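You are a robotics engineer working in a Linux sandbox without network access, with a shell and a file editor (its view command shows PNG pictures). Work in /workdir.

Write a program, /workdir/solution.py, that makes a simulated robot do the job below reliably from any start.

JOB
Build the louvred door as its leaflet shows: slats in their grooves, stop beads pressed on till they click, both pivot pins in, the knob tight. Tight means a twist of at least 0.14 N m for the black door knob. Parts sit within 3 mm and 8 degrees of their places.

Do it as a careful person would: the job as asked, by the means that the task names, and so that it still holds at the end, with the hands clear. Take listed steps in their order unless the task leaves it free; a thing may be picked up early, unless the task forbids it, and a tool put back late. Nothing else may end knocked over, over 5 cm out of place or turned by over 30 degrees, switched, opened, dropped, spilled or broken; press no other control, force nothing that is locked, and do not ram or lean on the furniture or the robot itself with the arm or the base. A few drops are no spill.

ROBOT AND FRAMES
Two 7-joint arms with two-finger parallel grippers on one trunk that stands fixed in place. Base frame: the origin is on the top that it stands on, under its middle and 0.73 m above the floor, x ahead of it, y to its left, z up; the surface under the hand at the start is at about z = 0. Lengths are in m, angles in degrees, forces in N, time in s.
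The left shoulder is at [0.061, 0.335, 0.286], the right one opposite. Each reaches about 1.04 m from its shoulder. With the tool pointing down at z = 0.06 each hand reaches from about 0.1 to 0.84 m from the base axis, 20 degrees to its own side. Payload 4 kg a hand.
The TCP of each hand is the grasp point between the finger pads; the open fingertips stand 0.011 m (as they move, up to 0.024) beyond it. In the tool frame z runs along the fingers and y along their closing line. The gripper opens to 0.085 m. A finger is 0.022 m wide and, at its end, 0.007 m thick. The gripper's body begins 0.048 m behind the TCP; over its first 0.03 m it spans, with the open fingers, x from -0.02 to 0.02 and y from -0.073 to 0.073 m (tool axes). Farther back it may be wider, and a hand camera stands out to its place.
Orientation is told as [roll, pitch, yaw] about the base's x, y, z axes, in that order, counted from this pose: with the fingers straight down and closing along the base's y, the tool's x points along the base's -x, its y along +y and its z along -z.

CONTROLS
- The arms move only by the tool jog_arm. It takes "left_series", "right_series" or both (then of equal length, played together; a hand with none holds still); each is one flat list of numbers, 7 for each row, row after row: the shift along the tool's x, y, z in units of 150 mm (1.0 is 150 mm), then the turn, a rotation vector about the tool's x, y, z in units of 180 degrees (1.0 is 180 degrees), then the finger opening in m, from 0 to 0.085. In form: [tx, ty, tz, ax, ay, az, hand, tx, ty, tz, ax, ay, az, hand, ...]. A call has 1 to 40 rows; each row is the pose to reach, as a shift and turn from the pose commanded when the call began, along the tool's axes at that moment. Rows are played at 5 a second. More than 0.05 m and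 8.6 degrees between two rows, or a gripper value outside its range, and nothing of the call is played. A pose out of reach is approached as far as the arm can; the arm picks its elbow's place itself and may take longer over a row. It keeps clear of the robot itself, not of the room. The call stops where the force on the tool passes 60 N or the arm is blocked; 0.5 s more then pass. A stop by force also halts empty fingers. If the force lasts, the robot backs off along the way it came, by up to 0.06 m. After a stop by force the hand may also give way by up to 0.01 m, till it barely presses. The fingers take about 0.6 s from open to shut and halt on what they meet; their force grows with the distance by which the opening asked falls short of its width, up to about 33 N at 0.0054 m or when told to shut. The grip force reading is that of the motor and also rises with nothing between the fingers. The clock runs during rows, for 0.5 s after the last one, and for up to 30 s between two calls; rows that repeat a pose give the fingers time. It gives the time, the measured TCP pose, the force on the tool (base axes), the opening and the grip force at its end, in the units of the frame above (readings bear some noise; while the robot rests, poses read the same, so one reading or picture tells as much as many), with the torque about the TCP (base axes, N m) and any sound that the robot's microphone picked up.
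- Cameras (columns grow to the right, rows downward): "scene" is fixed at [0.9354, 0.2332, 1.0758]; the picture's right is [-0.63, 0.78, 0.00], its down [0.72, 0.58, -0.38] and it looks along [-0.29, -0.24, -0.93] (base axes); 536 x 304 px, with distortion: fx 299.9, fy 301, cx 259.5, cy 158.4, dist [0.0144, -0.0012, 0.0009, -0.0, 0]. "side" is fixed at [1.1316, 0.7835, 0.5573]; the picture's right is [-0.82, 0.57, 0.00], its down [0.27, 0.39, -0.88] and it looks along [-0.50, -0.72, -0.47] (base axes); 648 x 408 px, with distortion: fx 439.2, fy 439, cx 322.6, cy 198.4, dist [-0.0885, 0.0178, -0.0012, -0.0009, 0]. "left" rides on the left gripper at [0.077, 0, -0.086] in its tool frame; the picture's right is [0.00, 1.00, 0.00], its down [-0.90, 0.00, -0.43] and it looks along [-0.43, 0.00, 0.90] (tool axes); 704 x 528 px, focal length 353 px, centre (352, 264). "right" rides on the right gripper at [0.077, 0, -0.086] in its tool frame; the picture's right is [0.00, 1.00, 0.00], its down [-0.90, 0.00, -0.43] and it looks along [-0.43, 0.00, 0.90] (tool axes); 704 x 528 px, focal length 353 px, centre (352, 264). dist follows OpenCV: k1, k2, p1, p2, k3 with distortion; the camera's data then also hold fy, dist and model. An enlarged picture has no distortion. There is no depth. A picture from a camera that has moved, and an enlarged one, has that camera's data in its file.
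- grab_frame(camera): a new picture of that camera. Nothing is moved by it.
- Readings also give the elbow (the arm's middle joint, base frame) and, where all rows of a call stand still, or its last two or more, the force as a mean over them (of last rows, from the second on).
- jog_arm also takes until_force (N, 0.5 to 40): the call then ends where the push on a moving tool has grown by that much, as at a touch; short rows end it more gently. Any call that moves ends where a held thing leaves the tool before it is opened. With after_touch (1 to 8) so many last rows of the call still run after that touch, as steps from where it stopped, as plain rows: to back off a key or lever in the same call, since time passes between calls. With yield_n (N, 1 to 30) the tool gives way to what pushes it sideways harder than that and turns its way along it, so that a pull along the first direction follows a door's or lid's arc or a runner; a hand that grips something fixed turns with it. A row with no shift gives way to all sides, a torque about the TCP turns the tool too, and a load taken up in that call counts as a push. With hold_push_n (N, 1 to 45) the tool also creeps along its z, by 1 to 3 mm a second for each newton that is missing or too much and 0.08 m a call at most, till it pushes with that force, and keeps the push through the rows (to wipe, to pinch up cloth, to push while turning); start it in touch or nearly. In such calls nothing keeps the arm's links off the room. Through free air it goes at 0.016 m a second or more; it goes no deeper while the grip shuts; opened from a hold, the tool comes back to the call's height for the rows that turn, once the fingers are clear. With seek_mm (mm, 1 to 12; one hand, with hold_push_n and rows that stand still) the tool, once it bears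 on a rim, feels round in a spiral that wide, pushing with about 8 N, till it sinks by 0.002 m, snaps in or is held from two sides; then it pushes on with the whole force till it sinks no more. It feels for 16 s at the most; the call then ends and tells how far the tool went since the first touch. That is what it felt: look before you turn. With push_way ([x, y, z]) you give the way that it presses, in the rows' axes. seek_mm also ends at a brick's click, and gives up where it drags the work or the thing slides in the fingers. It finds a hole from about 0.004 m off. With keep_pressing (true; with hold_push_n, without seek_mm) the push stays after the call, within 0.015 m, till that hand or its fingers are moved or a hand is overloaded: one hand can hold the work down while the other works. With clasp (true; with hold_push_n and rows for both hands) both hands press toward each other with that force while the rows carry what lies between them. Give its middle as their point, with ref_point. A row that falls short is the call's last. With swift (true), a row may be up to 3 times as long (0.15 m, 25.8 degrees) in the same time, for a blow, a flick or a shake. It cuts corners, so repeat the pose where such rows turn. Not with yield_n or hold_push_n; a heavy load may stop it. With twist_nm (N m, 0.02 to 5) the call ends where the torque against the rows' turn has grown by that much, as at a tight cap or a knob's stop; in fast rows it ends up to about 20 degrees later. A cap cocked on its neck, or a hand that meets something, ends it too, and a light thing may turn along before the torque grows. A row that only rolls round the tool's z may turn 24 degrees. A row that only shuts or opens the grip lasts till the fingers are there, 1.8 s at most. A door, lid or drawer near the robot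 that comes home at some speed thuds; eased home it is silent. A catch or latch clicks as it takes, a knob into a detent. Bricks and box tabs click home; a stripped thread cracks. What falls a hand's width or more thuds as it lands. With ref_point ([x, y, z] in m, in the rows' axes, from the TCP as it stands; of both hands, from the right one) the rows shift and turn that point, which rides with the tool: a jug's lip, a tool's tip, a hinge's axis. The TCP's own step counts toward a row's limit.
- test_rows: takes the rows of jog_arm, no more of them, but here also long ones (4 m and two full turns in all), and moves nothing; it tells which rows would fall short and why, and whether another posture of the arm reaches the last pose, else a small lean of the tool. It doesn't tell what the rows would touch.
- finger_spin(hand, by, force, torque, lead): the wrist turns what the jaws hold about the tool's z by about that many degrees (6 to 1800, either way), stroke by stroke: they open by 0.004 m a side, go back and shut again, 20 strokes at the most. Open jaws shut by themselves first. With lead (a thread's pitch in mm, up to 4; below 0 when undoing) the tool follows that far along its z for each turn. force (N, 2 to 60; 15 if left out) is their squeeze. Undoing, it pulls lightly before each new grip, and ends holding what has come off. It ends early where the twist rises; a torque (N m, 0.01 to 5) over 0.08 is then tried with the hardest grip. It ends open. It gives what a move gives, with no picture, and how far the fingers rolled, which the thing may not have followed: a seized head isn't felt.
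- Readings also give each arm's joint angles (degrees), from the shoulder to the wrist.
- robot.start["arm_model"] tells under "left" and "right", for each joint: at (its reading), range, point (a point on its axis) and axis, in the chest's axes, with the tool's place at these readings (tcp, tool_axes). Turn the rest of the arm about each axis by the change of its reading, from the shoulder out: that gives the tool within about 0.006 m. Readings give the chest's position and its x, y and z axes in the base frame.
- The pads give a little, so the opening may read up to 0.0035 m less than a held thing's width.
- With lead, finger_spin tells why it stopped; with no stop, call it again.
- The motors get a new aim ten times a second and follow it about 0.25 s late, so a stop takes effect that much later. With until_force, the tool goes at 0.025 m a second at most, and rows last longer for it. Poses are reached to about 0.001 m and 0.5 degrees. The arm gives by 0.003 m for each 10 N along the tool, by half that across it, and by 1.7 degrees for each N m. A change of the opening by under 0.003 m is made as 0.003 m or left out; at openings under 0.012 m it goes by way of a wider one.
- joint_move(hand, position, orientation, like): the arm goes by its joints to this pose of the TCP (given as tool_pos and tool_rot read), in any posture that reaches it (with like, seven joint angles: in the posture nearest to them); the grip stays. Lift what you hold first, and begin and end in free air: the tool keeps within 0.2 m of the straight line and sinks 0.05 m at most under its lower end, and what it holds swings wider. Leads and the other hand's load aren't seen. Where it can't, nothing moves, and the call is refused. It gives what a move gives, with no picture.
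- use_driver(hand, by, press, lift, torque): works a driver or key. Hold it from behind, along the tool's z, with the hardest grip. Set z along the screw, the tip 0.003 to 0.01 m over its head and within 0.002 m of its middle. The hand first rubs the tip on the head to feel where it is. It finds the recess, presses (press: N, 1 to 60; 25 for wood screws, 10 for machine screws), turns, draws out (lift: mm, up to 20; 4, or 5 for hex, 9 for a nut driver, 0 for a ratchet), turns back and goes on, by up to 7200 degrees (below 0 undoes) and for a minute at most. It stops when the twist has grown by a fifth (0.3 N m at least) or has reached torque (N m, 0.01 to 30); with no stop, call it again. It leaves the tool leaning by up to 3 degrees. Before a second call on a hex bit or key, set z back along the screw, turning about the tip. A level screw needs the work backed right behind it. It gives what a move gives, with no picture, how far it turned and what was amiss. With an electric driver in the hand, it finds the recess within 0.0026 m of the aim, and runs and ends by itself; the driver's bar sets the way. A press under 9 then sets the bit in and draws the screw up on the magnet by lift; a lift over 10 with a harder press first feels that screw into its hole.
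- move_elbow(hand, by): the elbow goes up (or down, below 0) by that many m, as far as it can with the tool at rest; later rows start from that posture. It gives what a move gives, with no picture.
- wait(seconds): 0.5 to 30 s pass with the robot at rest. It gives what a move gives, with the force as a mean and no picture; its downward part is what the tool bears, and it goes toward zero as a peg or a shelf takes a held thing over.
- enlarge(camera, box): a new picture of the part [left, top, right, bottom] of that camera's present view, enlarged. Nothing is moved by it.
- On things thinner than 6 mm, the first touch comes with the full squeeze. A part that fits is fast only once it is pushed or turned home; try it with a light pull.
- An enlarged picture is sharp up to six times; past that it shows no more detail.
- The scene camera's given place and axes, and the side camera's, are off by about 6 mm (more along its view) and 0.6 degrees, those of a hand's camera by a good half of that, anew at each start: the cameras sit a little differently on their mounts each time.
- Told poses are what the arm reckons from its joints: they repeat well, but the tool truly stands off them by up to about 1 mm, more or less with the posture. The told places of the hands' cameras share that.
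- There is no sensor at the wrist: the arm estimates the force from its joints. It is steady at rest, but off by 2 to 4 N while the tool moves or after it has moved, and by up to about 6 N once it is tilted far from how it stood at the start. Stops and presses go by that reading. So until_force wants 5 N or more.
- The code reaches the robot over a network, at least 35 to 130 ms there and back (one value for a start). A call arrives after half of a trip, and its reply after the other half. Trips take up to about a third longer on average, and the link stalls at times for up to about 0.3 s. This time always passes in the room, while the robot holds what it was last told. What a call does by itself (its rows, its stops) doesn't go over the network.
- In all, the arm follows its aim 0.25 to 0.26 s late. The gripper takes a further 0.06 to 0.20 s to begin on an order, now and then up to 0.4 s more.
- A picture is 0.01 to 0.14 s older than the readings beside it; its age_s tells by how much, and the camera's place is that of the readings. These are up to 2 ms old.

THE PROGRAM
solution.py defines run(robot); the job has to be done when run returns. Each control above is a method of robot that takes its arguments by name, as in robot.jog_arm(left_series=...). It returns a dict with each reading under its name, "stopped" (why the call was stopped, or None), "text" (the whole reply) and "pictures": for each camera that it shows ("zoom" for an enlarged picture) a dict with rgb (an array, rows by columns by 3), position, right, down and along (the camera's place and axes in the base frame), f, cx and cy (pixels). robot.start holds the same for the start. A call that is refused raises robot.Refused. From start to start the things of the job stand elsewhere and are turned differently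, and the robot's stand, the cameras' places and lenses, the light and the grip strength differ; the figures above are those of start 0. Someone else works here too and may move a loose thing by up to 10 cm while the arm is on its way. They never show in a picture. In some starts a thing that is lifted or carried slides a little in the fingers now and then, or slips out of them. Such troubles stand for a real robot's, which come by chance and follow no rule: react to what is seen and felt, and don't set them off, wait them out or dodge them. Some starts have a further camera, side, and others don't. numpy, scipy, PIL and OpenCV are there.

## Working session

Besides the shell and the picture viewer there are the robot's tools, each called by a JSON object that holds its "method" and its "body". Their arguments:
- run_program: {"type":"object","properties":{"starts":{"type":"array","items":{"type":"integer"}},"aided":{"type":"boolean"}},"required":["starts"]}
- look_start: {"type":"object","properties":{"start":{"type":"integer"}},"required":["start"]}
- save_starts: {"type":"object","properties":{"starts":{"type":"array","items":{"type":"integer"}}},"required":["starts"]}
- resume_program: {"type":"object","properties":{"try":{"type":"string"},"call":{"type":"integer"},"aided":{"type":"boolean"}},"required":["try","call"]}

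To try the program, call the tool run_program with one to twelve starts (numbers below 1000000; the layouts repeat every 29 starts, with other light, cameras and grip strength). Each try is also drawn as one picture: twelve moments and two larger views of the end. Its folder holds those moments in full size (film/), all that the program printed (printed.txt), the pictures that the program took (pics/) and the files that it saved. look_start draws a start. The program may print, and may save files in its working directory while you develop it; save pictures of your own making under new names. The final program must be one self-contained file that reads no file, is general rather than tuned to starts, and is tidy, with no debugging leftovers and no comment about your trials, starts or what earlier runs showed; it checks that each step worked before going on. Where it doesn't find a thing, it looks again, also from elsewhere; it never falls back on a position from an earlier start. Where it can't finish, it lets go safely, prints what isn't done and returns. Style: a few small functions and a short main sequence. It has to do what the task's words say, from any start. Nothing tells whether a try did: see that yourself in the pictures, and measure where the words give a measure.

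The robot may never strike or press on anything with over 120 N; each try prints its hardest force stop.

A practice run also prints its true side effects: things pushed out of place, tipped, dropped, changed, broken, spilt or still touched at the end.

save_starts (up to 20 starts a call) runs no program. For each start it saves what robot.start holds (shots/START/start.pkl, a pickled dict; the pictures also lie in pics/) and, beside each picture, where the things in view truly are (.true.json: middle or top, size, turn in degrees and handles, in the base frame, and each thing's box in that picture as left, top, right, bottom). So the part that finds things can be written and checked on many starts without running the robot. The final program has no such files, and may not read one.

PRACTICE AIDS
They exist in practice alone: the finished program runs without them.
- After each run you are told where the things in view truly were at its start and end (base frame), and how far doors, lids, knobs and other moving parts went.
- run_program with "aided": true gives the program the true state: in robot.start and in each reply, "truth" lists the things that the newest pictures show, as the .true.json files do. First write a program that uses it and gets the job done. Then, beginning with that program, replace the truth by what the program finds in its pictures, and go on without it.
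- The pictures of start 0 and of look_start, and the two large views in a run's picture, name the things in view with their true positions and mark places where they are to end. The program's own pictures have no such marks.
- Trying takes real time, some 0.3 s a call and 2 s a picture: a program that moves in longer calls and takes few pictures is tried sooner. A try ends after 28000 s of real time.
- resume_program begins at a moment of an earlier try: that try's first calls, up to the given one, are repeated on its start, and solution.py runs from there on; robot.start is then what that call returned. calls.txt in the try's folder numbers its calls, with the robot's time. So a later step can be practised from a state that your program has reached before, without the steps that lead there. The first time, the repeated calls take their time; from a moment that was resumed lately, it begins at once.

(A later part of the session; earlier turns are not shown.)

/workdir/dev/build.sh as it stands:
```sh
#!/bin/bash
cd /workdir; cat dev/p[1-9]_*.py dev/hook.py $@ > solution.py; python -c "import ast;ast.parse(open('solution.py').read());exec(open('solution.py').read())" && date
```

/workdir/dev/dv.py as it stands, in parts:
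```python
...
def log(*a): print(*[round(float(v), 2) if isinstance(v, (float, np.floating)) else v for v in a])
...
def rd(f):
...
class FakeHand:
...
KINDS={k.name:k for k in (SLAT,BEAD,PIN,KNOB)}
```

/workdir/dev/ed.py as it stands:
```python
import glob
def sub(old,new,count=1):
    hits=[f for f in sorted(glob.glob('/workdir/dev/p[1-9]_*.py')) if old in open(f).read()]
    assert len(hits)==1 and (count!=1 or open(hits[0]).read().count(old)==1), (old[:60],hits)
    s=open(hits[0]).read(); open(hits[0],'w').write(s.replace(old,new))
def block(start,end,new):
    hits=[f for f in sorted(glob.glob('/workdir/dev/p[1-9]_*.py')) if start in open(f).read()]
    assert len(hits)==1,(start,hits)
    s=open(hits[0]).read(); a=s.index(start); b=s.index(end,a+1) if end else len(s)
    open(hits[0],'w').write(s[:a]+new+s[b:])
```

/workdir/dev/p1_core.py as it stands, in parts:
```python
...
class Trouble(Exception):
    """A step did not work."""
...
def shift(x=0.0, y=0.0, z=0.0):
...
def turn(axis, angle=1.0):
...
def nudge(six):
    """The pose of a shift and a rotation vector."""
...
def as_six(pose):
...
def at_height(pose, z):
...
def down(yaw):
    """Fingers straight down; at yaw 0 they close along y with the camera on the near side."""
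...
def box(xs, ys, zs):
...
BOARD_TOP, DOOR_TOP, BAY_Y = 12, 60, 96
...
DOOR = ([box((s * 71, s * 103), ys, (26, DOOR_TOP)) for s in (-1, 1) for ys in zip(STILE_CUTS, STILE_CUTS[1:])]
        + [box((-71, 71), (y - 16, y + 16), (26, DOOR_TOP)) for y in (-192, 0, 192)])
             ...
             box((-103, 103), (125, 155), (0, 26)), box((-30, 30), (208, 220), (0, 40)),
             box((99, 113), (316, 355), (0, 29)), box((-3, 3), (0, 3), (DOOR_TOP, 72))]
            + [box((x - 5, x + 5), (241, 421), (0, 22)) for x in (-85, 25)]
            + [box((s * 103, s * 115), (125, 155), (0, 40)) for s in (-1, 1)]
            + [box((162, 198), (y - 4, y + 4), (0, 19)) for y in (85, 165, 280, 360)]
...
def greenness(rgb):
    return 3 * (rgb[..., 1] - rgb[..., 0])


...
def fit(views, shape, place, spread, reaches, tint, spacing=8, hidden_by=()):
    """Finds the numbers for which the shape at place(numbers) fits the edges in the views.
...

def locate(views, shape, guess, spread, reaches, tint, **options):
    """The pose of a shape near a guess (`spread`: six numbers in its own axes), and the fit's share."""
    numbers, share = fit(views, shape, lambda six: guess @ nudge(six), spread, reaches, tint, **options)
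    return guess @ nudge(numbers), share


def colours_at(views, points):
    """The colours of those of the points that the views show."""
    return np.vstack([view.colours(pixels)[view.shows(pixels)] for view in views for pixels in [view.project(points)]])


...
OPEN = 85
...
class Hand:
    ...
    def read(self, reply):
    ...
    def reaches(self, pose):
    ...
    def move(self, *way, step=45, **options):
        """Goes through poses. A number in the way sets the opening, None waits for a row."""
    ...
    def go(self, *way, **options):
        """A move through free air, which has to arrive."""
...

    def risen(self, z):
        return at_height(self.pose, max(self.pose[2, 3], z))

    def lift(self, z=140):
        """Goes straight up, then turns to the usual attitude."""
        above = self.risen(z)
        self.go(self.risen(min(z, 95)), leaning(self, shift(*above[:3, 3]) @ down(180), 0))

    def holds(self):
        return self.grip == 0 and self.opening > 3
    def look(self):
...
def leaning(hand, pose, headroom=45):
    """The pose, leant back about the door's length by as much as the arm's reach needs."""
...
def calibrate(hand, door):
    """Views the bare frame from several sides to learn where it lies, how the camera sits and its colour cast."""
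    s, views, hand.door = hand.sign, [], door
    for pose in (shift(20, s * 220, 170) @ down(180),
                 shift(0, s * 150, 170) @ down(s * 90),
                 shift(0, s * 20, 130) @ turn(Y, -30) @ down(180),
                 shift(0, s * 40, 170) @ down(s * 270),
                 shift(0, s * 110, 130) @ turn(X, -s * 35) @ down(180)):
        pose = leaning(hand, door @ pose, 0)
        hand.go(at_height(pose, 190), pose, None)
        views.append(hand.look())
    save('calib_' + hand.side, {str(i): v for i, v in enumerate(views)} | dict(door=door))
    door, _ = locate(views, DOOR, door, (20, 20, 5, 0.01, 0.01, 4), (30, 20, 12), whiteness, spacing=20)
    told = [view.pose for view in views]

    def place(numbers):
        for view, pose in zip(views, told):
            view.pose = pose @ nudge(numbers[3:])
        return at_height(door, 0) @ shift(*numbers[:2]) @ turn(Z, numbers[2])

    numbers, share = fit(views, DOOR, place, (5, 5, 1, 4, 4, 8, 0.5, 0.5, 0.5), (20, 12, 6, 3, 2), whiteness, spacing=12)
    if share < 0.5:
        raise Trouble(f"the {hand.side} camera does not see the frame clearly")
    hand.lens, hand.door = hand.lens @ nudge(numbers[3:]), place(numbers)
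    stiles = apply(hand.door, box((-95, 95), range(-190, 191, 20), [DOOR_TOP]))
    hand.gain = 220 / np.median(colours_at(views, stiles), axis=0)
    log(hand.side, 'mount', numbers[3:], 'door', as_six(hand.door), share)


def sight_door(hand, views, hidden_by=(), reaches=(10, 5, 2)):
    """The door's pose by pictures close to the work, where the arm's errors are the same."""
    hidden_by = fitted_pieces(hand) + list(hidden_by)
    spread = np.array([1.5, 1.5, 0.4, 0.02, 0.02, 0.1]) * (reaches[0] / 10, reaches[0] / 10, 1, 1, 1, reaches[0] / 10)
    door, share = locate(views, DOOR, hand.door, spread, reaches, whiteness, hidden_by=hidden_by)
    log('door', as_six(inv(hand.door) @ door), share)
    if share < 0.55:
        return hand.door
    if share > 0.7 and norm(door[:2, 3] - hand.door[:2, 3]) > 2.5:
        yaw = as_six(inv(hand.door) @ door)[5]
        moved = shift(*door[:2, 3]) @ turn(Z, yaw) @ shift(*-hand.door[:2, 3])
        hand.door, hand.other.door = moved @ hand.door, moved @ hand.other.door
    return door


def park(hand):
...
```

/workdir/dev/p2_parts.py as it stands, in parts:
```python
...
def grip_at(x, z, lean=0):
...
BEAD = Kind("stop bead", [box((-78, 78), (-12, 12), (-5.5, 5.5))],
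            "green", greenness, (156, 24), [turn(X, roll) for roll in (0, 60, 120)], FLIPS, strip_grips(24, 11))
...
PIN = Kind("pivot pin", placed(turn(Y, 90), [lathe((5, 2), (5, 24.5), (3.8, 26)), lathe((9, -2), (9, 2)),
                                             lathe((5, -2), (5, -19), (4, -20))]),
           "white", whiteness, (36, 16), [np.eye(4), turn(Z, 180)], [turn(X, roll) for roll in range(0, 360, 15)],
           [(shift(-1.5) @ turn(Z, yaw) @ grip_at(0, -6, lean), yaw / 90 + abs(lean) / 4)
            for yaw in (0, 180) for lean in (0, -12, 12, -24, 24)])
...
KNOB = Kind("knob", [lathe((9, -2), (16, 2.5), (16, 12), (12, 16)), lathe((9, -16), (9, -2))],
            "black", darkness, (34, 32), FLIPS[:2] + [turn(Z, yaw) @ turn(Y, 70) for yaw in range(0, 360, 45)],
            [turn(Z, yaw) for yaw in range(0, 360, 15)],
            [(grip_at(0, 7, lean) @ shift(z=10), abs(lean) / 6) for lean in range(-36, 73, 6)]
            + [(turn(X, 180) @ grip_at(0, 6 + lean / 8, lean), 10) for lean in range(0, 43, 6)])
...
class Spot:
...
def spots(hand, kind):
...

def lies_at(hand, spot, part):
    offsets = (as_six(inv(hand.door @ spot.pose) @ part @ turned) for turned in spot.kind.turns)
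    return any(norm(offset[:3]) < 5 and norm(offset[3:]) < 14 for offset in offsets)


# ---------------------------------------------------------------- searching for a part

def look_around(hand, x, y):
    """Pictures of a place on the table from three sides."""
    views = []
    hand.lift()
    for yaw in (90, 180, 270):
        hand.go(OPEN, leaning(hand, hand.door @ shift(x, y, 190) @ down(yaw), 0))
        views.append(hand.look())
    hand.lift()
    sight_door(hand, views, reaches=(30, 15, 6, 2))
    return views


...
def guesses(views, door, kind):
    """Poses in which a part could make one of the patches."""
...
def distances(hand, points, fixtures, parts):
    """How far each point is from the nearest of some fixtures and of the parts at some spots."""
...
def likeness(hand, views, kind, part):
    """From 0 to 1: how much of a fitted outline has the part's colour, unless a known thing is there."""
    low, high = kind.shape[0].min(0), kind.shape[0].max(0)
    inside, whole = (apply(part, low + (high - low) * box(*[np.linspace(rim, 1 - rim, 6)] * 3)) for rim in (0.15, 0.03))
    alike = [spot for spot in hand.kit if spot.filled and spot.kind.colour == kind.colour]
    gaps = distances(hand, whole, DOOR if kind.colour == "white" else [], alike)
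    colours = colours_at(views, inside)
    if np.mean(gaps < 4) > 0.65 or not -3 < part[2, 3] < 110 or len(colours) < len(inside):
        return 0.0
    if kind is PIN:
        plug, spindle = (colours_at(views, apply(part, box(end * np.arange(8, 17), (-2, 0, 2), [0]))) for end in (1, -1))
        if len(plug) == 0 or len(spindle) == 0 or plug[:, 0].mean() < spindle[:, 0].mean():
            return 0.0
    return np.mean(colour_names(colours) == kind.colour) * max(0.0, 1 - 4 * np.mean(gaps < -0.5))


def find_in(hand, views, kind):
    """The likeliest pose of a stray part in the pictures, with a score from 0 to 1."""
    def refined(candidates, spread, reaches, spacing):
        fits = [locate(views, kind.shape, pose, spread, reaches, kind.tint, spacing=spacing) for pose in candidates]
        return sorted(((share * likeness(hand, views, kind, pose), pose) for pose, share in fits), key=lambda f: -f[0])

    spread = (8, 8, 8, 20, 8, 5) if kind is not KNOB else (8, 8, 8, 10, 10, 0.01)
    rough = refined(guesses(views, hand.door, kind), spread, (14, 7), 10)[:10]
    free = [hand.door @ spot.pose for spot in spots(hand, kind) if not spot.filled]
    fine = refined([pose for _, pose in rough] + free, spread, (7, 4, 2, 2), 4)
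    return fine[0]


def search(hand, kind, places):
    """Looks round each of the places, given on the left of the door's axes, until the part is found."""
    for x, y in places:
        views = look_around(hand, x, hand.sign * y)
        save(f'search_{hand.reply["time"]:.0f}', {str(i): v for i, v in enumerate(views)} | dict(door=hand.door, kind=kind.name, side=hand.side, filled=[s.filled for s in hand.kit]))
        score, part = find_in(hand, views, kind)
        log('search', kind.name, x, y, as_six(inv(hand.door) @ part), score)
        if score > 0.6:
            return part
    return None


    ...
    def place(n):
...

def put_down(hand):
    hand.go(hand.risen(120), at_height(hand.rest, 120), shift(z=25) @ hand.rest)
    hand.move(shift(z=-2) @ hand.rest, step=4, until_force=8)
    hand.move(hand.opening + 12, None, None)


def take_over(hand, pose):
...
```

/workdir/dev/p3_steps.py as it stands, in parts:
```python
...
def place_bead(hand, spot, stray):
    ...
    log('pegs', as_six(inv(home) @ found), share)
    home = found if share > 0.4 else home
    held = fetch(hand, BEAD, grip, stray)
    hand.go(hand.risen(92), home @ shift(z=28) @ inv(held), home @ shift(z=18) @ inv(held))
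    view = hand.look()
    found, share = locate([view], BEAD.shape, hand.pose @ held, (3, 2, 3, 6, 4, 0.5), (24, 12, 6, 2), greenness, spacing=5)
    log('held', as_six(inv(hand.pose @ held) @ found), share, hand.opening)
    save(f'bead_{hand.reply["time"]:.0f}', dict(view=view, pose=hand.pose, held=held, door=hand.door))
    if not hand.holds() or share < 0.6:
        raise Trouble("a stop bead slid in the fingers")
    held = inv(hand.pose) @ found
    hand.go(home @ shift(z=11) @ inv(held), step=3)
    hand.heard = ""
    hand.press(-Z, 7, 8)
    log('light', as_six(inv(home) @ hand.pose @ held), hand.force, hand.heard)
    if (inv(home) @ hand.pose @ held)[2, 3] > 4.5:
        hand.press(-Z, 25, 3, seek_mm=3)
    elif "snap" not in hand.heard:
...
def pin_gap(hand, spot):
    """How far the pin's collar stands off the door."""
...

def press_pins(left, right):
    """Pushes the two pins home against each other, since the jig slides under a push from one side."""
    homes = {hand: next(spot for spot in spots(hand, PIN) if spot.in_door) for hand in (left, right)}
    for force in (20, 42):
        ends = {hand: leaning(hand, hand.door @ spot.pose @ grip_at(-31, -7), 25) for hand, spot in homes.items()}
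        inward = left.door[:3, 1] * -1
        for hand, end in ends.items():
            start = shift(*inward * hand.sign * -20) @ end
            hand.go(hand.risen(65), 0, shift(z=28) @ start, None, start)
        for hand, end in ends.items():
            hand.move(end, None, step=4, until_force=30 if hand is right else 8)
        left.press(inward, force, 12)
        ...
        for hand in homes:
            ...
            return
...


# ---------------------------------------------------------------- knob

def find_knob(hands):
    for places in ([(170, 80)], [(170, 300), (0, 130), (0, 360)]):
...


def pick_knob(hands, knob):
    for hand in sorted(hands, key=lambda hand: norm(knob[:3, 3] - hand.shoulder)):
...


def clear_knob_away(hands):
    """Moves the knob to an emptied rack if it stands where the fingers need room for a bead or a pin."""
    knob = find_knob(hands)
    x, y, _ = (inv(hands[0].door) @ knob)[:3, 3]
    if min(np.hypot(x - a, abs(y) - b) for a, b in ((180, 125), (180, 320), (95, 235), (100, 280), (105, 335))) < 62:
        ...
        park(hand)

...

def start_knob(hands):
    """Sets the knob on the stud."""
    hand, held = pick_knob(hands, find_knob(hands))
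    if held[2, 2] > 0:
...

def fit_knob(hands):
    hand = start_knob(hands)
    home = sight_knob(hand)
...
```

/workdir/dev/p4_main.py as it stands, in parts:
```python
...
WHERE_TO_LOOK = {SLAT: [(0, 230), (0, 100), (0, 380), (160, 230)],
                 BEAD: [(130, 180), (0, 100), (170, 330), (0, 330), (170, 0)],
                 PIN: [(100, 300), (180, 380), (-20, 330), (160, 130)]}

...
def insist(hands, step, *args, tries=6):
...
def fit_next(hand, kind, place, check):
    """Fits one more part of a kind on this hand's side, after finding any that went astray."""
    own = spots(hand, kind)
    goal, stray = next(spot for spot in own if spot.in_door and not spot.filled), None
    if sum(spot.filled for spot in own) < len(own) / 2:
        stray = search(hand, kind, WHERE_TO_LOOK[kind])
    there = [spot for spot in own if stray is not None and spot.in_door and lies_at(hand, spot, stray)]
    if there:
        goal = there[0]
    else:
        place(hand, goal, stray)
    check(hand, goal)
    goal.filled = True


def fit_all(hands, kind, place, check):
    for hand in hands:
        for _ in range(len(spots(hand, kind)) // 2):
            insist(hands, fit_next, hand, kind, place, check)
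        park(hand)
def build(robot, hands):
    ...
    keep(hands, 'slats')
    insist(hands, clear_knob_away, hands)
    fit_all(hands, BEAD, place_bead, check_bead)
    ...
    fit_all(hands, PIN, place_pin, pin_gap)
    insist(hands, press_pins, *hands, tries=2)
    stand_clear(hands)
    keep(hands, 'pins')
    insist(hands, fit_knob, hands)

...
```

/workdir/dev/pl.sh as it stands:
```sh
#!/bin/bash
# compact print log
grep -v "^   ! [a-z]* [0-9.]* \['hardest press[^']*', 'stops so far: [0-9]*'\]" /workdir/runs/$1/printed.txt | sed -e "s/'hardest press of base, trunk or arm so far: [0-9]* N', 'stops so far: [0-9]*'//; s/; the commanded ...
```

View /workdir/m.png

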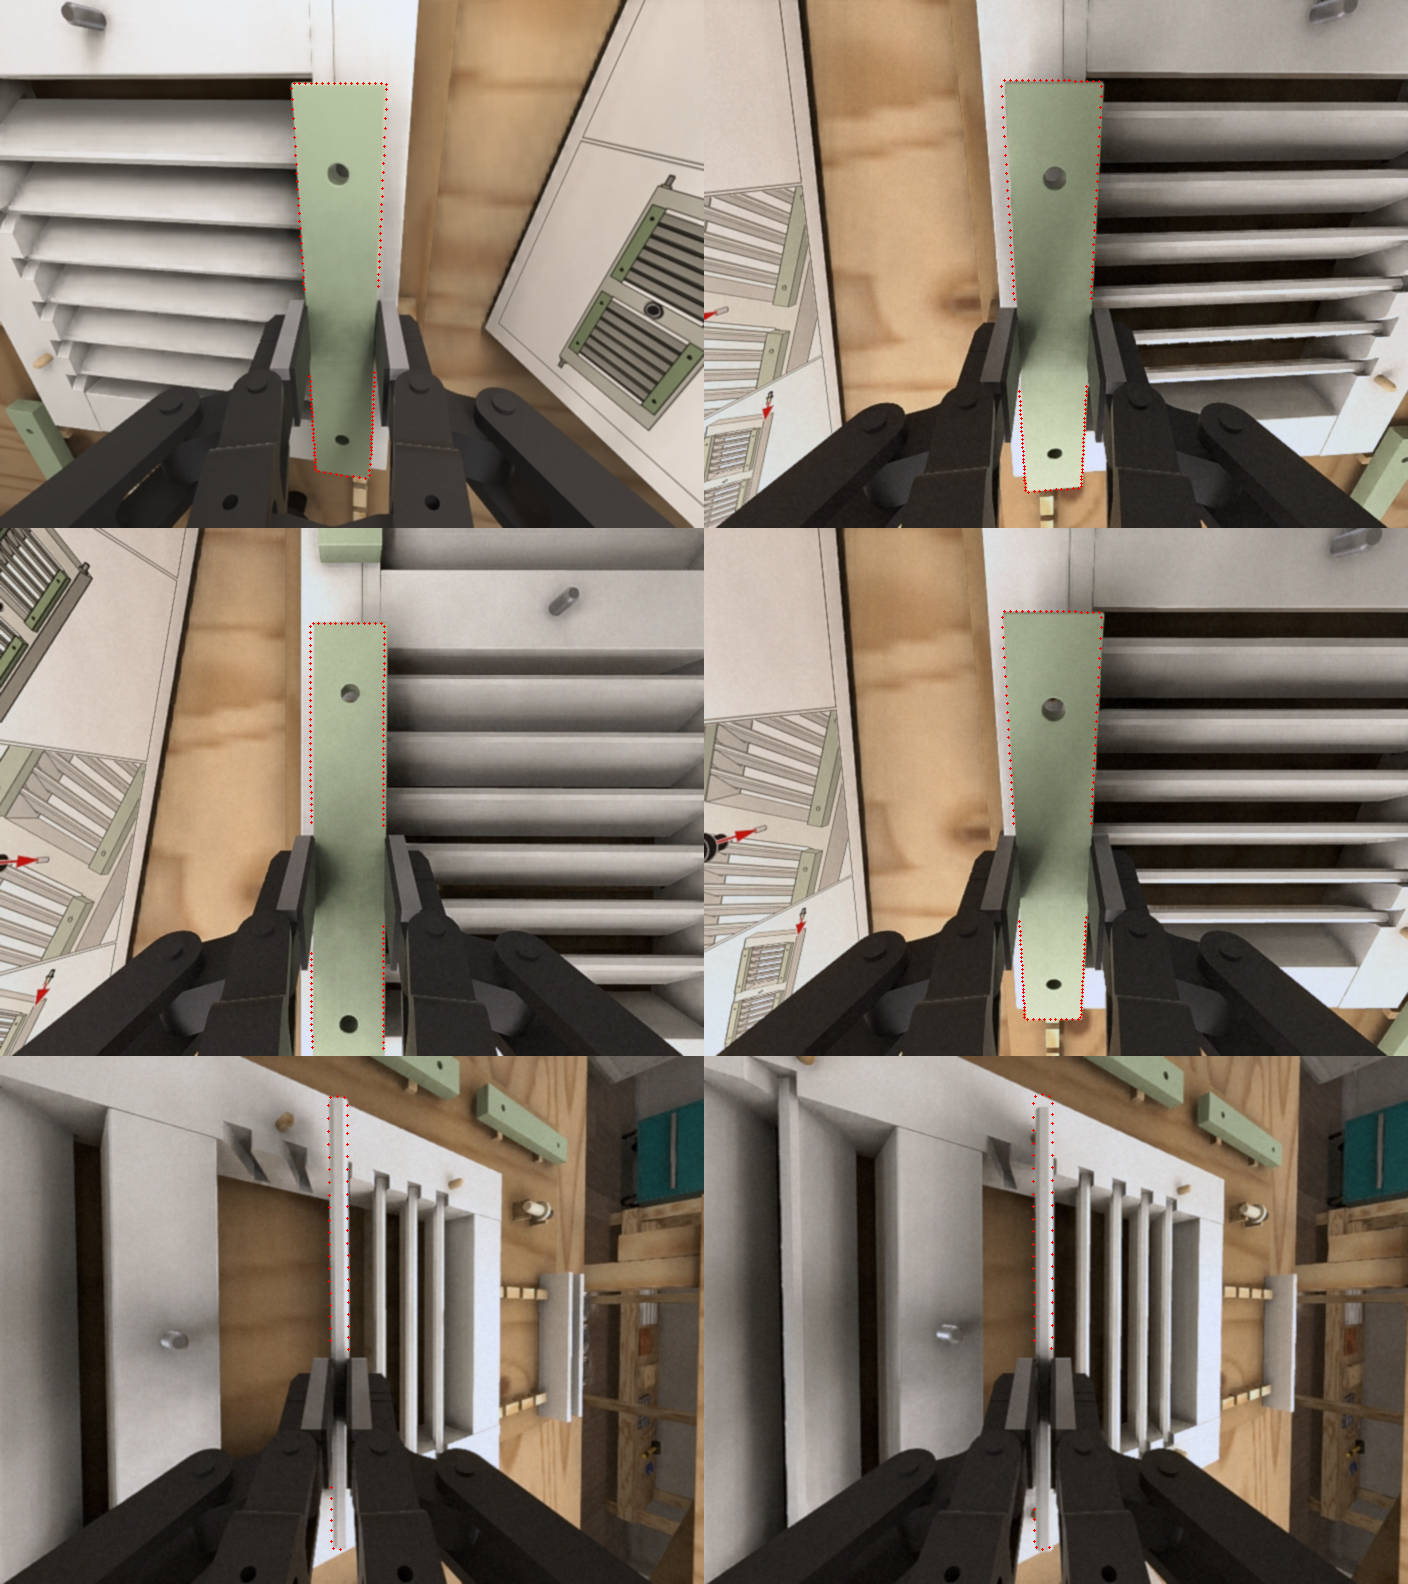

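```bash
cd /workdir; cat > /tmp/e.py <<'EOF'
exec(open('/workdir/dev/ed.py').read())
sub('''    return 3 * (rgb[..., 1] - rgb[..., 0])''','''    return 3 * np.maximum(rgb[..., 1] - rgb[..., 0], 0)''')
block('def locate(','def colours_at','''def locate(views, shape, guess, spread, reaches, tint, **options):
    """The pose of a shape near a guess (`spread`: six numbers in its own axes), and the fit's share."""
    fits = [fit(views, shape, lambda six: guess @ nudge(six), spread, reaches[first:], tint, **options)
            for first in range(max(1, len(reaches) - 2))]
    numbers, share = max(fits, key=lambda result: result[1])
    return guess @ nudge(numbers), share


''')
sub('''             box((99, 113), (316, 355), (0, 29)), box((-3, 3), (0, 3), (DOOR_TOP, 72))]
''','''             box((-3, 3), (0, 3), (DOOR_TOP, 72))]
            + [box((99, 113), (y - 2, y + 2), (0, 29)) for y in (318, 353)]
''')
sub('''    def risen(self, z):''','''    def raise_elbow(self):
        """The elbow sinks sideways as the hand turns to and fro; it has to stay above the leaflet."""
        if abs(self.reply[self.side + "_joint angles"][2]) > 25:
            before = self.reply[self.side + "_joint angles"]  # DEV
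            self.read(self.robot.move_elbow(hand=self.side, by=0.3))
            log('elbow', before, self.reply[self.side + "_joint angles"], self.reply['time'])

    def risen(self, z):''')
sub('''        self.go(self.risen(min(z, 95)), leaning(self, shift(*above[:3, 3]) @ down(180), 0))
''','''        self.go(self.risen(min(z, 95)), leaning(self, shift(*above[:3, 3]) @ down(180), 0))
        self.raise_elbow()
''')
sub('''        hand.go(at_height(pose, 190), pose, None)
''','''        hand.raise_elbow()
        hand.go(at_height(pose, 190), pose, None)
''')
sub('''        hand.go(OPEN, leaning(hand, hand.door @ shift(x, y, 190) @ down(yaw), 0))
        views.append(hand.look())
''','''        hand.go(OPEN, leaning(hand, hand.door @ shift(x, y, 190) @ down(yaw), 0))
        views.append(hand.look())
        hand.raise_elbow()
''')
sub('''    own = spots(hand, kind)
    goal, stray''','''    hand.raise_elbow()
    own = spots(hand, kind)
    goal, stray''')
sub('''    there = [spot for spot in own if stray is not None and spot.in_door and lies_at(hand, spot, stray)]
    if there:
        goal = there[0]
    else:
        place(hand, goal, stray)
''','''    there = next((spot for spot in own if stray is not None and lies_at(hand, spot, stray)), None)
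    if there and there.in_door:
        goal = there
    elif there and kind is PIN:
        there.filled = True
        place(hand, goal, None)
    else:
        place(hand, goal, stray)
''')
sub('''    if share < 0.55:
        return hand.door
''','''    if share < 0.55 or abs(door[2, 3]) > 1.5:
        return hand.door
''')
sub('''    gaps = distances(hand, whole, DOOR if kind.colour == "white" else [], alike)
    colours = colours_at(views, inside)
    if np.mean(gaps < 4) > 0.65 or not -3 < part[2, 3] < 110 or len(colours) < len(inside):
        return 0.0
''','''    gaps, *above = (distances(hand, whole + z * Z, DOOR if kind.colour == "white" else [], alike) for z in (0, 12, 24))
    colours = colours_at(views, inside)
    if np.mean(np.min([gaps, *above], 0) < 4) > 0.65 or not -3 < part[2, 3] < 110 or len(colours) < len(inside):
        return 0.0
''')
sub('''    rough = refined(guesses(views, hand.door, kind), spread, (14, 7), 10)[:10]
    free = [hand.door @ spot.pose for spot in spots(hand, kind) if not spot.filled]
    fine = refined([pose for _, pose in rough] + free, spread, (7, 4, 2, 2), 4)
    return fine[0]
''','''    free = [hand.door @ spot.pose for spot in spots(hand, kind) if not spot.filled]
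    best = refined(free, spread, (7, 4, 2, 2), 4)[:1]
    if not best or best[0][0] < 0.85:
        rough = refined(guesses(views, hand.door, kind), spread, (14, 7), 10)[:10]
        best += refined([pose for _, pose in rough], spread, (7, 4, 2, 2), 4)
    return max(best, key=lambda result: result[0], default=(0, None))
''')
sub('''        log('search', kind.name, x, y, as_six(inv(hand.door) @ part), score)
        if score > 0.6:''','''        log('search', kind.name, x, y, None if part is None else as_six(inv(hand.door) @ part), score)
        if score > (0.35 if kind is KNOB else 0.6):''')
block('def press_pins','# ---------------------------------------------------------------- knob','''def press_pins(hands):
    """Pushes the two pins home against each other, since the jig slides under a push from one side."""
    homes = {hand: next(spot for spot in spots(hand, PIN) if spot.in_door) for hand in hands}
    for beyond in (4, 7, 8.5, None):
        gaps = {hand: pin_gap(hand, spot) for hand, spot in homes.items()}
        if max(gaps.values()) < 1.5:
            return
        if beyond is None:
            raise Trouble("a pivot pin is not home")
        series = {}
        for hand, spot in homes.items():
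            home = hand.door @ spot.pose
            spindle = leaning(hand, home @ grip_at(-15.5 - gaps[hand], -6), 25)
            hand.raise_elbow()
            hand.go(26, shift(z=30) @ spindle, shift(z=12) @ spindle)
            hand.go(spindle, 0, None, step=6, until_force=12)
            push = hand.pose[:3, :3].T @ home[:3, 0] * (gaps[hand] + 2.5 + beyond) / 150
            series[hand.side + "_series"] = [n for k in range(1, 17) for n in (*push * min(k / 14, 1), 0, 0, 0, 0)]
        gripped = [hand.pose for hand in hands]
        reply = hands[0].robot.jog_arm(**series)
        for hand in hands:
            hand.read(reply)
        log('pushed', [as_six(inv(hand.door @ spot.pose) @ hand.pose)[:3] for hand, spot in homes.items()], [hand.force for hand in hands], [hand.opening for hand in hands], hands[0].heard, reply['stopped'])
        for hand in hands:
            hand.move(26, None)
        for hand, pose in zip(hands, gripped):
            hand.go(pose, shift(z=35) @ pose)


''')
sub('''    insist(hands, press_pins, *hands, tries=2)''','''    insist(hands, press_pins, hands, tries=2)''')
block('def find_knob','def pick_knob','''def find_knob(hands, last_seen):
    """Looks where the knob was last seen, then over the whole jig."""
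    x, y, _ = (inv(hands[0].door) @ last_seen)[:3, 3]
    near, far = hands if y > 0 else hands[::-1]
    rounds = [(near, [(x, abs(y))]), (far, [(170, 80)])] + [(hand, WHERE_TO_LOOK[KNOB]) for hand in (near, far)]
    for hand, places in rounds:
        knob = search(hand, KNOB, places)
        park(hand)
        if knob is not None:
            upright = min(KNOB.lies[:2], key=lambda lie: norm(lie[:3, 2] - knob[:3, 2]))
            last_seen[:] = shift(*knob[:3, 3]) @ upright if norm(upright[:3, 2] - knob[:3, 2]) < 0.3 else knob
            return last_seen.copy()
    raise Trouble("the knob is not to be seen")


''')
sub('''def clear_knob_away(hands):''','''def clear_knob_away(hands, last_seen):''')
sub('''    knob = find_knob(hands)
    x, y, _''','''    knob = find_knob(hands, last_seen)
    x, y, _''')
sub('''        put_down(hand)
        park(hand)


def turn_knob_over''','''        put_down(hand)
        last_seen[:3, 3] = goal
        park(hand)


def turn_knob_over''')
sub('def start_knob(hands):','def start_knob(hands, last_seen):')
sub('pick_knob(hands, find_knob(hands))','pick_knob(hands, find_knob(hands, last_seen))')
sub('''def fit_knob(hands):
    hand = start_knob(hands)''','''def fit_knob(hands, last_seen):
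    hand = start_knob(hands, last_seen)''')
sub('''    insist(hands, clear_knob_away, hands)''','''    knob = hands[0].door @ shift(170, 80)
    insist(hands, clear_knob_away, hands, knob)''')
sub('insist(hands, fit_knob, hands)','insist(hands, fit_knob, hands, knob)')
sub('''                 PIN: [(100, 300), (180, 380), (-20, 330), (160, 130)]}''','''                 PIN: [(100, 300), (180, 380), (-20, 330), (160, 130)],
                 KNOB: [(170, 300), (170, 80), (0, 130), (0, 360)]}''')
EOF
python /tmp/e.py; cat > dev/t10.py <<'EOF'
exec(open('/workdir/dev/dv.py').read())
key=lambda f:int(f.split('_')[-1][:-4])
for f in sorted(glob.glob('/workdir/runs/017_start21/bead_*'),key=key):
    d=rd(f); p=d['pose']@d['held']
    for off in (np.eye(4),shift(4,0,1)@turn(Y,3)):
        found,share=locate([d['view']],BEAD.shape,p@off,(3,2,3,6,4,0.5),(24,12,6,2),greenness,spacing=5); print(as_six(inv(p)@found),round(share,2),end=' | ')
    print()
for run in ('017_start9','017_start21','017_start5','017_start4'):
    for f in sorted(glob.glob(f'/workdir/runs/{run}/search_*'),key=key)[:(3 if run!='017_start21' else 9)]:
        d=rd(f); h=FakeHand(d); views=[d[str(i)] for i in range(3)]; k=KINDS[d['kind']]
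        t=time.time(); sc,p=find_in(h,views,k); print(f[-25:],k.name,round(sc,2),None if p is None else as_six(inv(h.door)@p),round(time.time()-t))
EOF
python dev/t10.py
```

```text
[ 0.17  0.2  -1.24  2.09  0.24  0.23] 0.64 | [ 0.16  0.22 -1.33  1.8   0.32  0.26] 0.64 | 
[-0.21  0.13 -1.02 -2.9  -0.11 -0.13] 0.99 | [-0.21  0.13 -1.   -2.86 -0.12 -0.14] 0.99 | 
[-0.33 -0.73 -1.69  1.19  0.48 -0.01] 0.78 | [-0.33 -0.73 -1.68  1.19  0.48 -0.01] 0.77 | 
[ 0.63 -0.95 -1.38 -1.94  0.05 -0.31] 0.94 | [ 0.62 -0.95 -1.38 -1.98  0.03 -0.31] 0.93 | 
[ 0.71  2.13  0.86 -2.7   0.22  0.  ] 0.48 | [ 1.16  2.14  1.01 -2.41  2.15  0.31] 0.51 | 
[-0.18 -0.52 -0.31 -0.21 -0.1   0.04] 0.77 | [-0.18 -0.53 -0.31 -0.2  -0.09  0.05] 0.77 | 
[-1.31  0.09 -1.46 -0.44  0.32 -0.16] 0.93 | [-1.31  0.1  -1.47 -0.43  0.33 -0.16] 0.93 | 
017_start9/search_132.pkl slat 0.96 [-28.69 316.41  28.08  -1.09   0.31  -0.01] 0
017_start9/search_326.pkl slat 0.92 [ -28.87 -375.93   29.23    0.11   -0.42    0.18] 0
017_start9/search_374.pkl slat 0.89 [ -28.72 -375.19   29.91    0.17   -0.28    0.12] 0
17_start21/search_293.pkl knob 0.68 [135.34 137.6   28.16  -0.95  -5.62  -0.07] 11
17_start21/search_436.pkl stop bead 0.73 [ 181.2  -125.13   19.95   -9.76  -10.06   89.3 ] 5
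17_start21/search_502.pkl stop bead 0.7 [ 182.58 -126.18   20.29   47.83  -47.05  -80.5 ] 5
17_start21/search_548.pkl stop bead 0.49 [  74.65  148.74   34.43  107.87 -105.84  -46.45] 3
17_start21/search_567.pkl stop bead 0.73 [ 216.8  -227.14   31.15   89.36   -2.17   -1.89] 4
17_start21/search_626.pkl stop bead 0.42 [ 182.71 -126.17   27.61   73.45  -72.53  -66.38] 5
17_start21/search_846.pkl knob 0.06 [ 43.03 137.8   48.26 -52.98  43.93  83.8 ] 15
17_start21/search_880.pkl knob 0.02 [ 91.24  39.11  11.7   17.9   -1.99 -88.9 ] 13
17_start21/search_912.pkl knob 0.89 [-30.84 329.93  27.05  -0.22   2.21 -11.3 ] 22
017_start5/search_284.pkl knob 0.75 [ 281.24  -97.29   14.4   126.27 -126.29    4.76] 13
017_start5/search_462.pkl pivot pin 0.86 [105.72 336.5   29.52  -0.97  -1.27 -90.22] 0
017_start5/search_490.pkl pivot pin 0.91 [105.38 336.74  29.27 -14.11  11.03 -90.02] 0
017_start4/search_300.pkl knob 0.91 [174.85  -0.54  26.43  -2.45   0.97  42.5 ] 17
```

```bash
cd /workdir; python - <<'EOF'
exec(open('/workdir/dev/ed.py').read())
sub('''    return 3 * np.maximum(rgb[..., 1] - rgb[..., 0], 0)''','''    return 3 * (rgb[..., 1] - rgb[..., 0])''')
EOF
python dev/t10.py | grep -v knob; dev/pl.sh 017_start9 150 | sed -n 1,45p
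```

```text
[ 0.2  -0.2  -0.27 -0.95  0.13  0.19] 0.99 | [ 0.2  -0.2  -0.26 -0.98  0.13  0.19] 0.99 | 
[-0.14  0.11 -0.31 -1.86 -0.11 -0.13] 1.0 | [-0.15  0.13 -0.5  -2.34  0.03 -0.11] 1.0 | 
[-0.2  -0.59 -0.84  0.88  0.33 -0.07] 0.8 | [ 5.33 -0.32  0.53  1.46  1.9  -0.36] 0.59 | 
[-7.73  0.79 17.16 -2.3  -0.16 -0.3 ] 0.96 | [-7.72  0.76 17.18 -2.6  -0.13 -0.29] 0.96 | 
[-0.67  1.54  5.97 -6.7  -0.44 -0.24] 0.55 | [ 2.95  3.01 -4.11 -4.14  4.01  0.63] 0.51 | 
[-0.06 -0.47  0.42 -0.05 -0.13  0.02] 0.79 | [-0.38  0.41  7.36 -0.19 -5.42  0.62] 0.6 | 
[-1.16  0.08 -0.63 -0.19  0.28 -0.12] 0.95 | [-1.15  0.08 -0.62 -0.18  0.29 -0.12] 0.94 | 
017_start9/search_132.pkl slat 0.96 [-28.69 316.41  28.08  -1.09   0.31  -0.01] 0
017_start9/search_326.pkl slat 0.92 [ -28.87 -375.93   29.23    0.11   -0.42    0.18] 0
017_start9/search_374.pkl slat 0.89 [ -28.72 -375.19   29.91    0.17   -0.28    0.12] 0
17_start21/search_436.pkl stop bead 0.93 [ 180.15 -125.68   23.85    0.53    0.35   89.75] 0
17_start21/search_502.pkl stop bead 0.92 [ 181.47 -127.32   24.4    -0.22   -0.41   90.32] 0
17_start21/search_548.pkl stop bead 0.55 [ 75.83 146.5   41.34  22.6    2.67 -94.45] 5
17_start21/search_567.pkl stop bead 0.76 [ 218.46 -232.86   24.28   -3.54   -0.15   -2.57] 5
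17_start21/search_626.pkl stop bead 0.75 [ 181.33 -126.77   31.58   69.15  -68.57  -68.93] 5
017_start5/search_462.pkl pivot pin 0.86 [105.72 336.5   29.52  -0.97  -1.27 -90.22] 0
017_start5/search_490.pkl pivot pin 0.91 [105.38 336.74  29.27 -14.11  11.03 -90.02] 0
left mount [ 1.48 -1.25  3.28 -0.27 -0.03  0.1 ] door [485.37 -90.05   0.    -0.     0.     0.01] 0.95
park left [-13.2, 15.2, -16.2, 101.9, 4.5, 63.5, -4.5] False
right mount [ 4.07 -0.6   4.9  -0.21  0.13  0.09] door [485.01 -89.98   0.     0.     0.     0.02] 0.97
park right [-28.2, 19.5, -4.1, 94.7, 1.4, 65.8, 23.7] False
KEEP calibrated 60.4
== fit_next ['left', 'slat', '', ''] 60.4
pick slat [-0.11  0.06  0.43  0.03 -1.04] 1.0
grip 6.1 [-0.2   0.66 -0.16 -0.27  0.11 -0.05]
ends [-0.25  0.  ]
door [-0.21  0.21  0.33 -0.01 -0.01  0.1 ] 0.8
in [ 0.01  0.   -0.13 -0.13  0.48 -0.18] [-0.8  0.4 -1.1]
ends [0. 0.]
home [-0.7   0.1  -1.05  0.05  0.08  0.02] 0.79
== fit_next ['left', 'slat', '', ''] 77.2
pick slat [-0.2   0.34  0.51  0.07  0.25] 0.98
grip 6.1 [ 0.32  0.88 -0.32  0.08  0.2  -0.11]
ends [-0.5 -0.5]
door [-0.33 -0.01  0.16 -0.02 -0.01  0.15] 0.93
in [ 0.59  0.55  0.52 -0.4   0.3  -0.02] [-0.8  0.7 -0.9]
ends [-0.5 -0.5]
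home [-0.61 -0.95 -0.87 -0.27 -0.61 -0.  ] 0.82
== fit_next ['left', 'slat', '', ''] 93.7
pick slat [-0.11  0.07  0.43 -0.01  0.19] 1.0
grip 6.1 [-0.64  0.77 -0.62 -0.15 -0.1   0.13]
ends [ 1.   -3.25]
a slat slid in the fingers; trying again
park right [-27.9, 19.2, -4.0, 95.2, 1.9, 65.5, 23.2] False
   ! left 111.9 ["stopped in row 7 (left hand): the force on the tool changed by as much as was asked] [ 0.1 -0.6  2. ] [41.1, 30.2, 25.5, 138.2, 39.0
park left [-11.5, 15.3, -14.3, 101.5, 4.2, 63.9, -4.2] False
== fit_next ['left', 'slat', '', ''] 117.4
door [ 0.11 -0.66 -0.12  0.02  0.01  0.31] 0.88
search slat 0 230 [-28.69 316.42  28.09  -1.12   0.32  -0.01] 0.96
pick slat [-0.08 -0.76  0.22 -0.15  0.15] 1.0
grip 6.1 [ 0.16  0.02  0.35  0.16 -0.07 -0.08]
ends [-0.75  0.5 ]
door [-0.4  -0.77 -0.01 -0.02 -0.    0.24] 0.97
in [ 0.67 -0.36 -0.38  0.06  0.03  0.12] [-1.1 -0.7  0.8]
ends [-0.75  0.25]
home [-0.67 -0.77 -0.82 -0.22 -0.92 -0.  ] 0.81
== fit_next ['left', 'slat', '', ''] 156.2
pick slat [-0.42  0.05  0.57  0.04  0.25] 1.0
grip 6.1 [ 0.76  0.3  -0.48  0.06 -0.   -0.32]
ends [-0.5  -0.25]
door [-0.35 -0.6  -0.15  0.02 -0.01  0.21] 0.96
in [ 0.16 -0.09  0.12 -0.01  0.21 -0.11] [-1.1 -0.9  0.8]
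```

```bash
cd /workdir; cat > /tmp/e.py <<'EOF'
exec(open('/workdir/dev/ed.py').read())
sub('''    numbers, share = max(fits, key=lambda result: result[1])
    return guess @ nudge(numbers), share''','''    numbers, share = max(fits, key=lambda result: result[1] - 0.01 * norm(result[0] / spread) ** 2)
    return guess @ nudge(numbers), share''')
block('def lies_at(','# ---------------------------------------------------------------- searching','''def spot_of(hand, kind, part):
    """The free spot at which a part lies, if any, and its pose there in the door's axes."""
    for spot, turned in product(spots(hand, kind), kind.turns):
        pose = inv(hand.door) @ part @ turned
        offset = as_six(inv(spot.pose) @ pose)
        if not spot.filled and norm(offset[:3]) < 5 and norm(offset[3:]) < 14:
            return spot, pose
    return None, None


''')
block('''    goal, stray = next(''','def fit_all','''    goal, stray = next(spot for spot in own if spot.in_door and not spot.filled), None
    if sum(spot.filled for spot in own) < len(own) / 2:
        stray = search(hand, kind, WHERE_TO_LOOK[kind])
    spot, pose = (None, None) if stray is None else spot_of(hand, kind, stray)
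    if spot is None:
        place(hand, goal, stray)
    elif spot.in_door:
        goal = spot
    else:
        spot.pose, spot.filled = shift(*pose[:3, 3] - spot.pose[:3, 3]) @ spot.pose, True
        place(hand, goal, None)
    check(hand, goal)
    goal.filled = True


''')
sub('''    if not hand.holds() or share < 0.6:
        raise Trouble("a stop bead slid in the fingers")''','''    if not hand.holds() or share < 0.6 or norm((inv(hand.pose @ held) @ found)[:3, 3]) > 7:
        raise Trouble("a stop bead slid in the fingers")''')
EOF
python /tmp/e.py; python dev/t10.py | head -7; dev/build.sh
```

```text
[ 0.2  -0.19 -0.27 -0.93  0.13  0.19] 0.99 | [ 0.2  -0.2  -0.26 -0.98  0.13  0.19] 0.99 | 
[-0.14  0.11 -0.31 -1.86 -0.11 -0.13] 1.0 | [-0.15  0.13 -0.5  -2.34  0.03 -0.11] 1.0 | 
[-0.2  -0.59 -0.84  0.88  0.33 -0.07] 0.8 | [ 5.33 -0.32  0.53  1.46  1.9  -0.36] 0.59 | 
[-7.73  0.79 17.16 -2.3  -0.16 -0.3 ] 0.96 | [-7.72  0.76 17.18 -2.6  -0.13 -0.29] 0.96 | 
[-0.67  1.54  5.97 -6.7  -0.44 -0.24] 0.55 | [ 1.28  2.36  1.12 -5.05  2.76  0.37] 0.51 | 
[-0.06 -0.47  0.42 -0.05 -0.13  0.02] 0.79 | [ 4.71 -0.33  1.61  0.12  1.21 -0.11] 0.56 | 
[-1.16  0.08 -0.63 -0.19  0.28 -0.12] 0.95 | [-1.15  0.08 -0.62 -0.18  0.29 -0.12] 0.94 | 
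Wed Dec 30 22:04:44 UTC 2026
```

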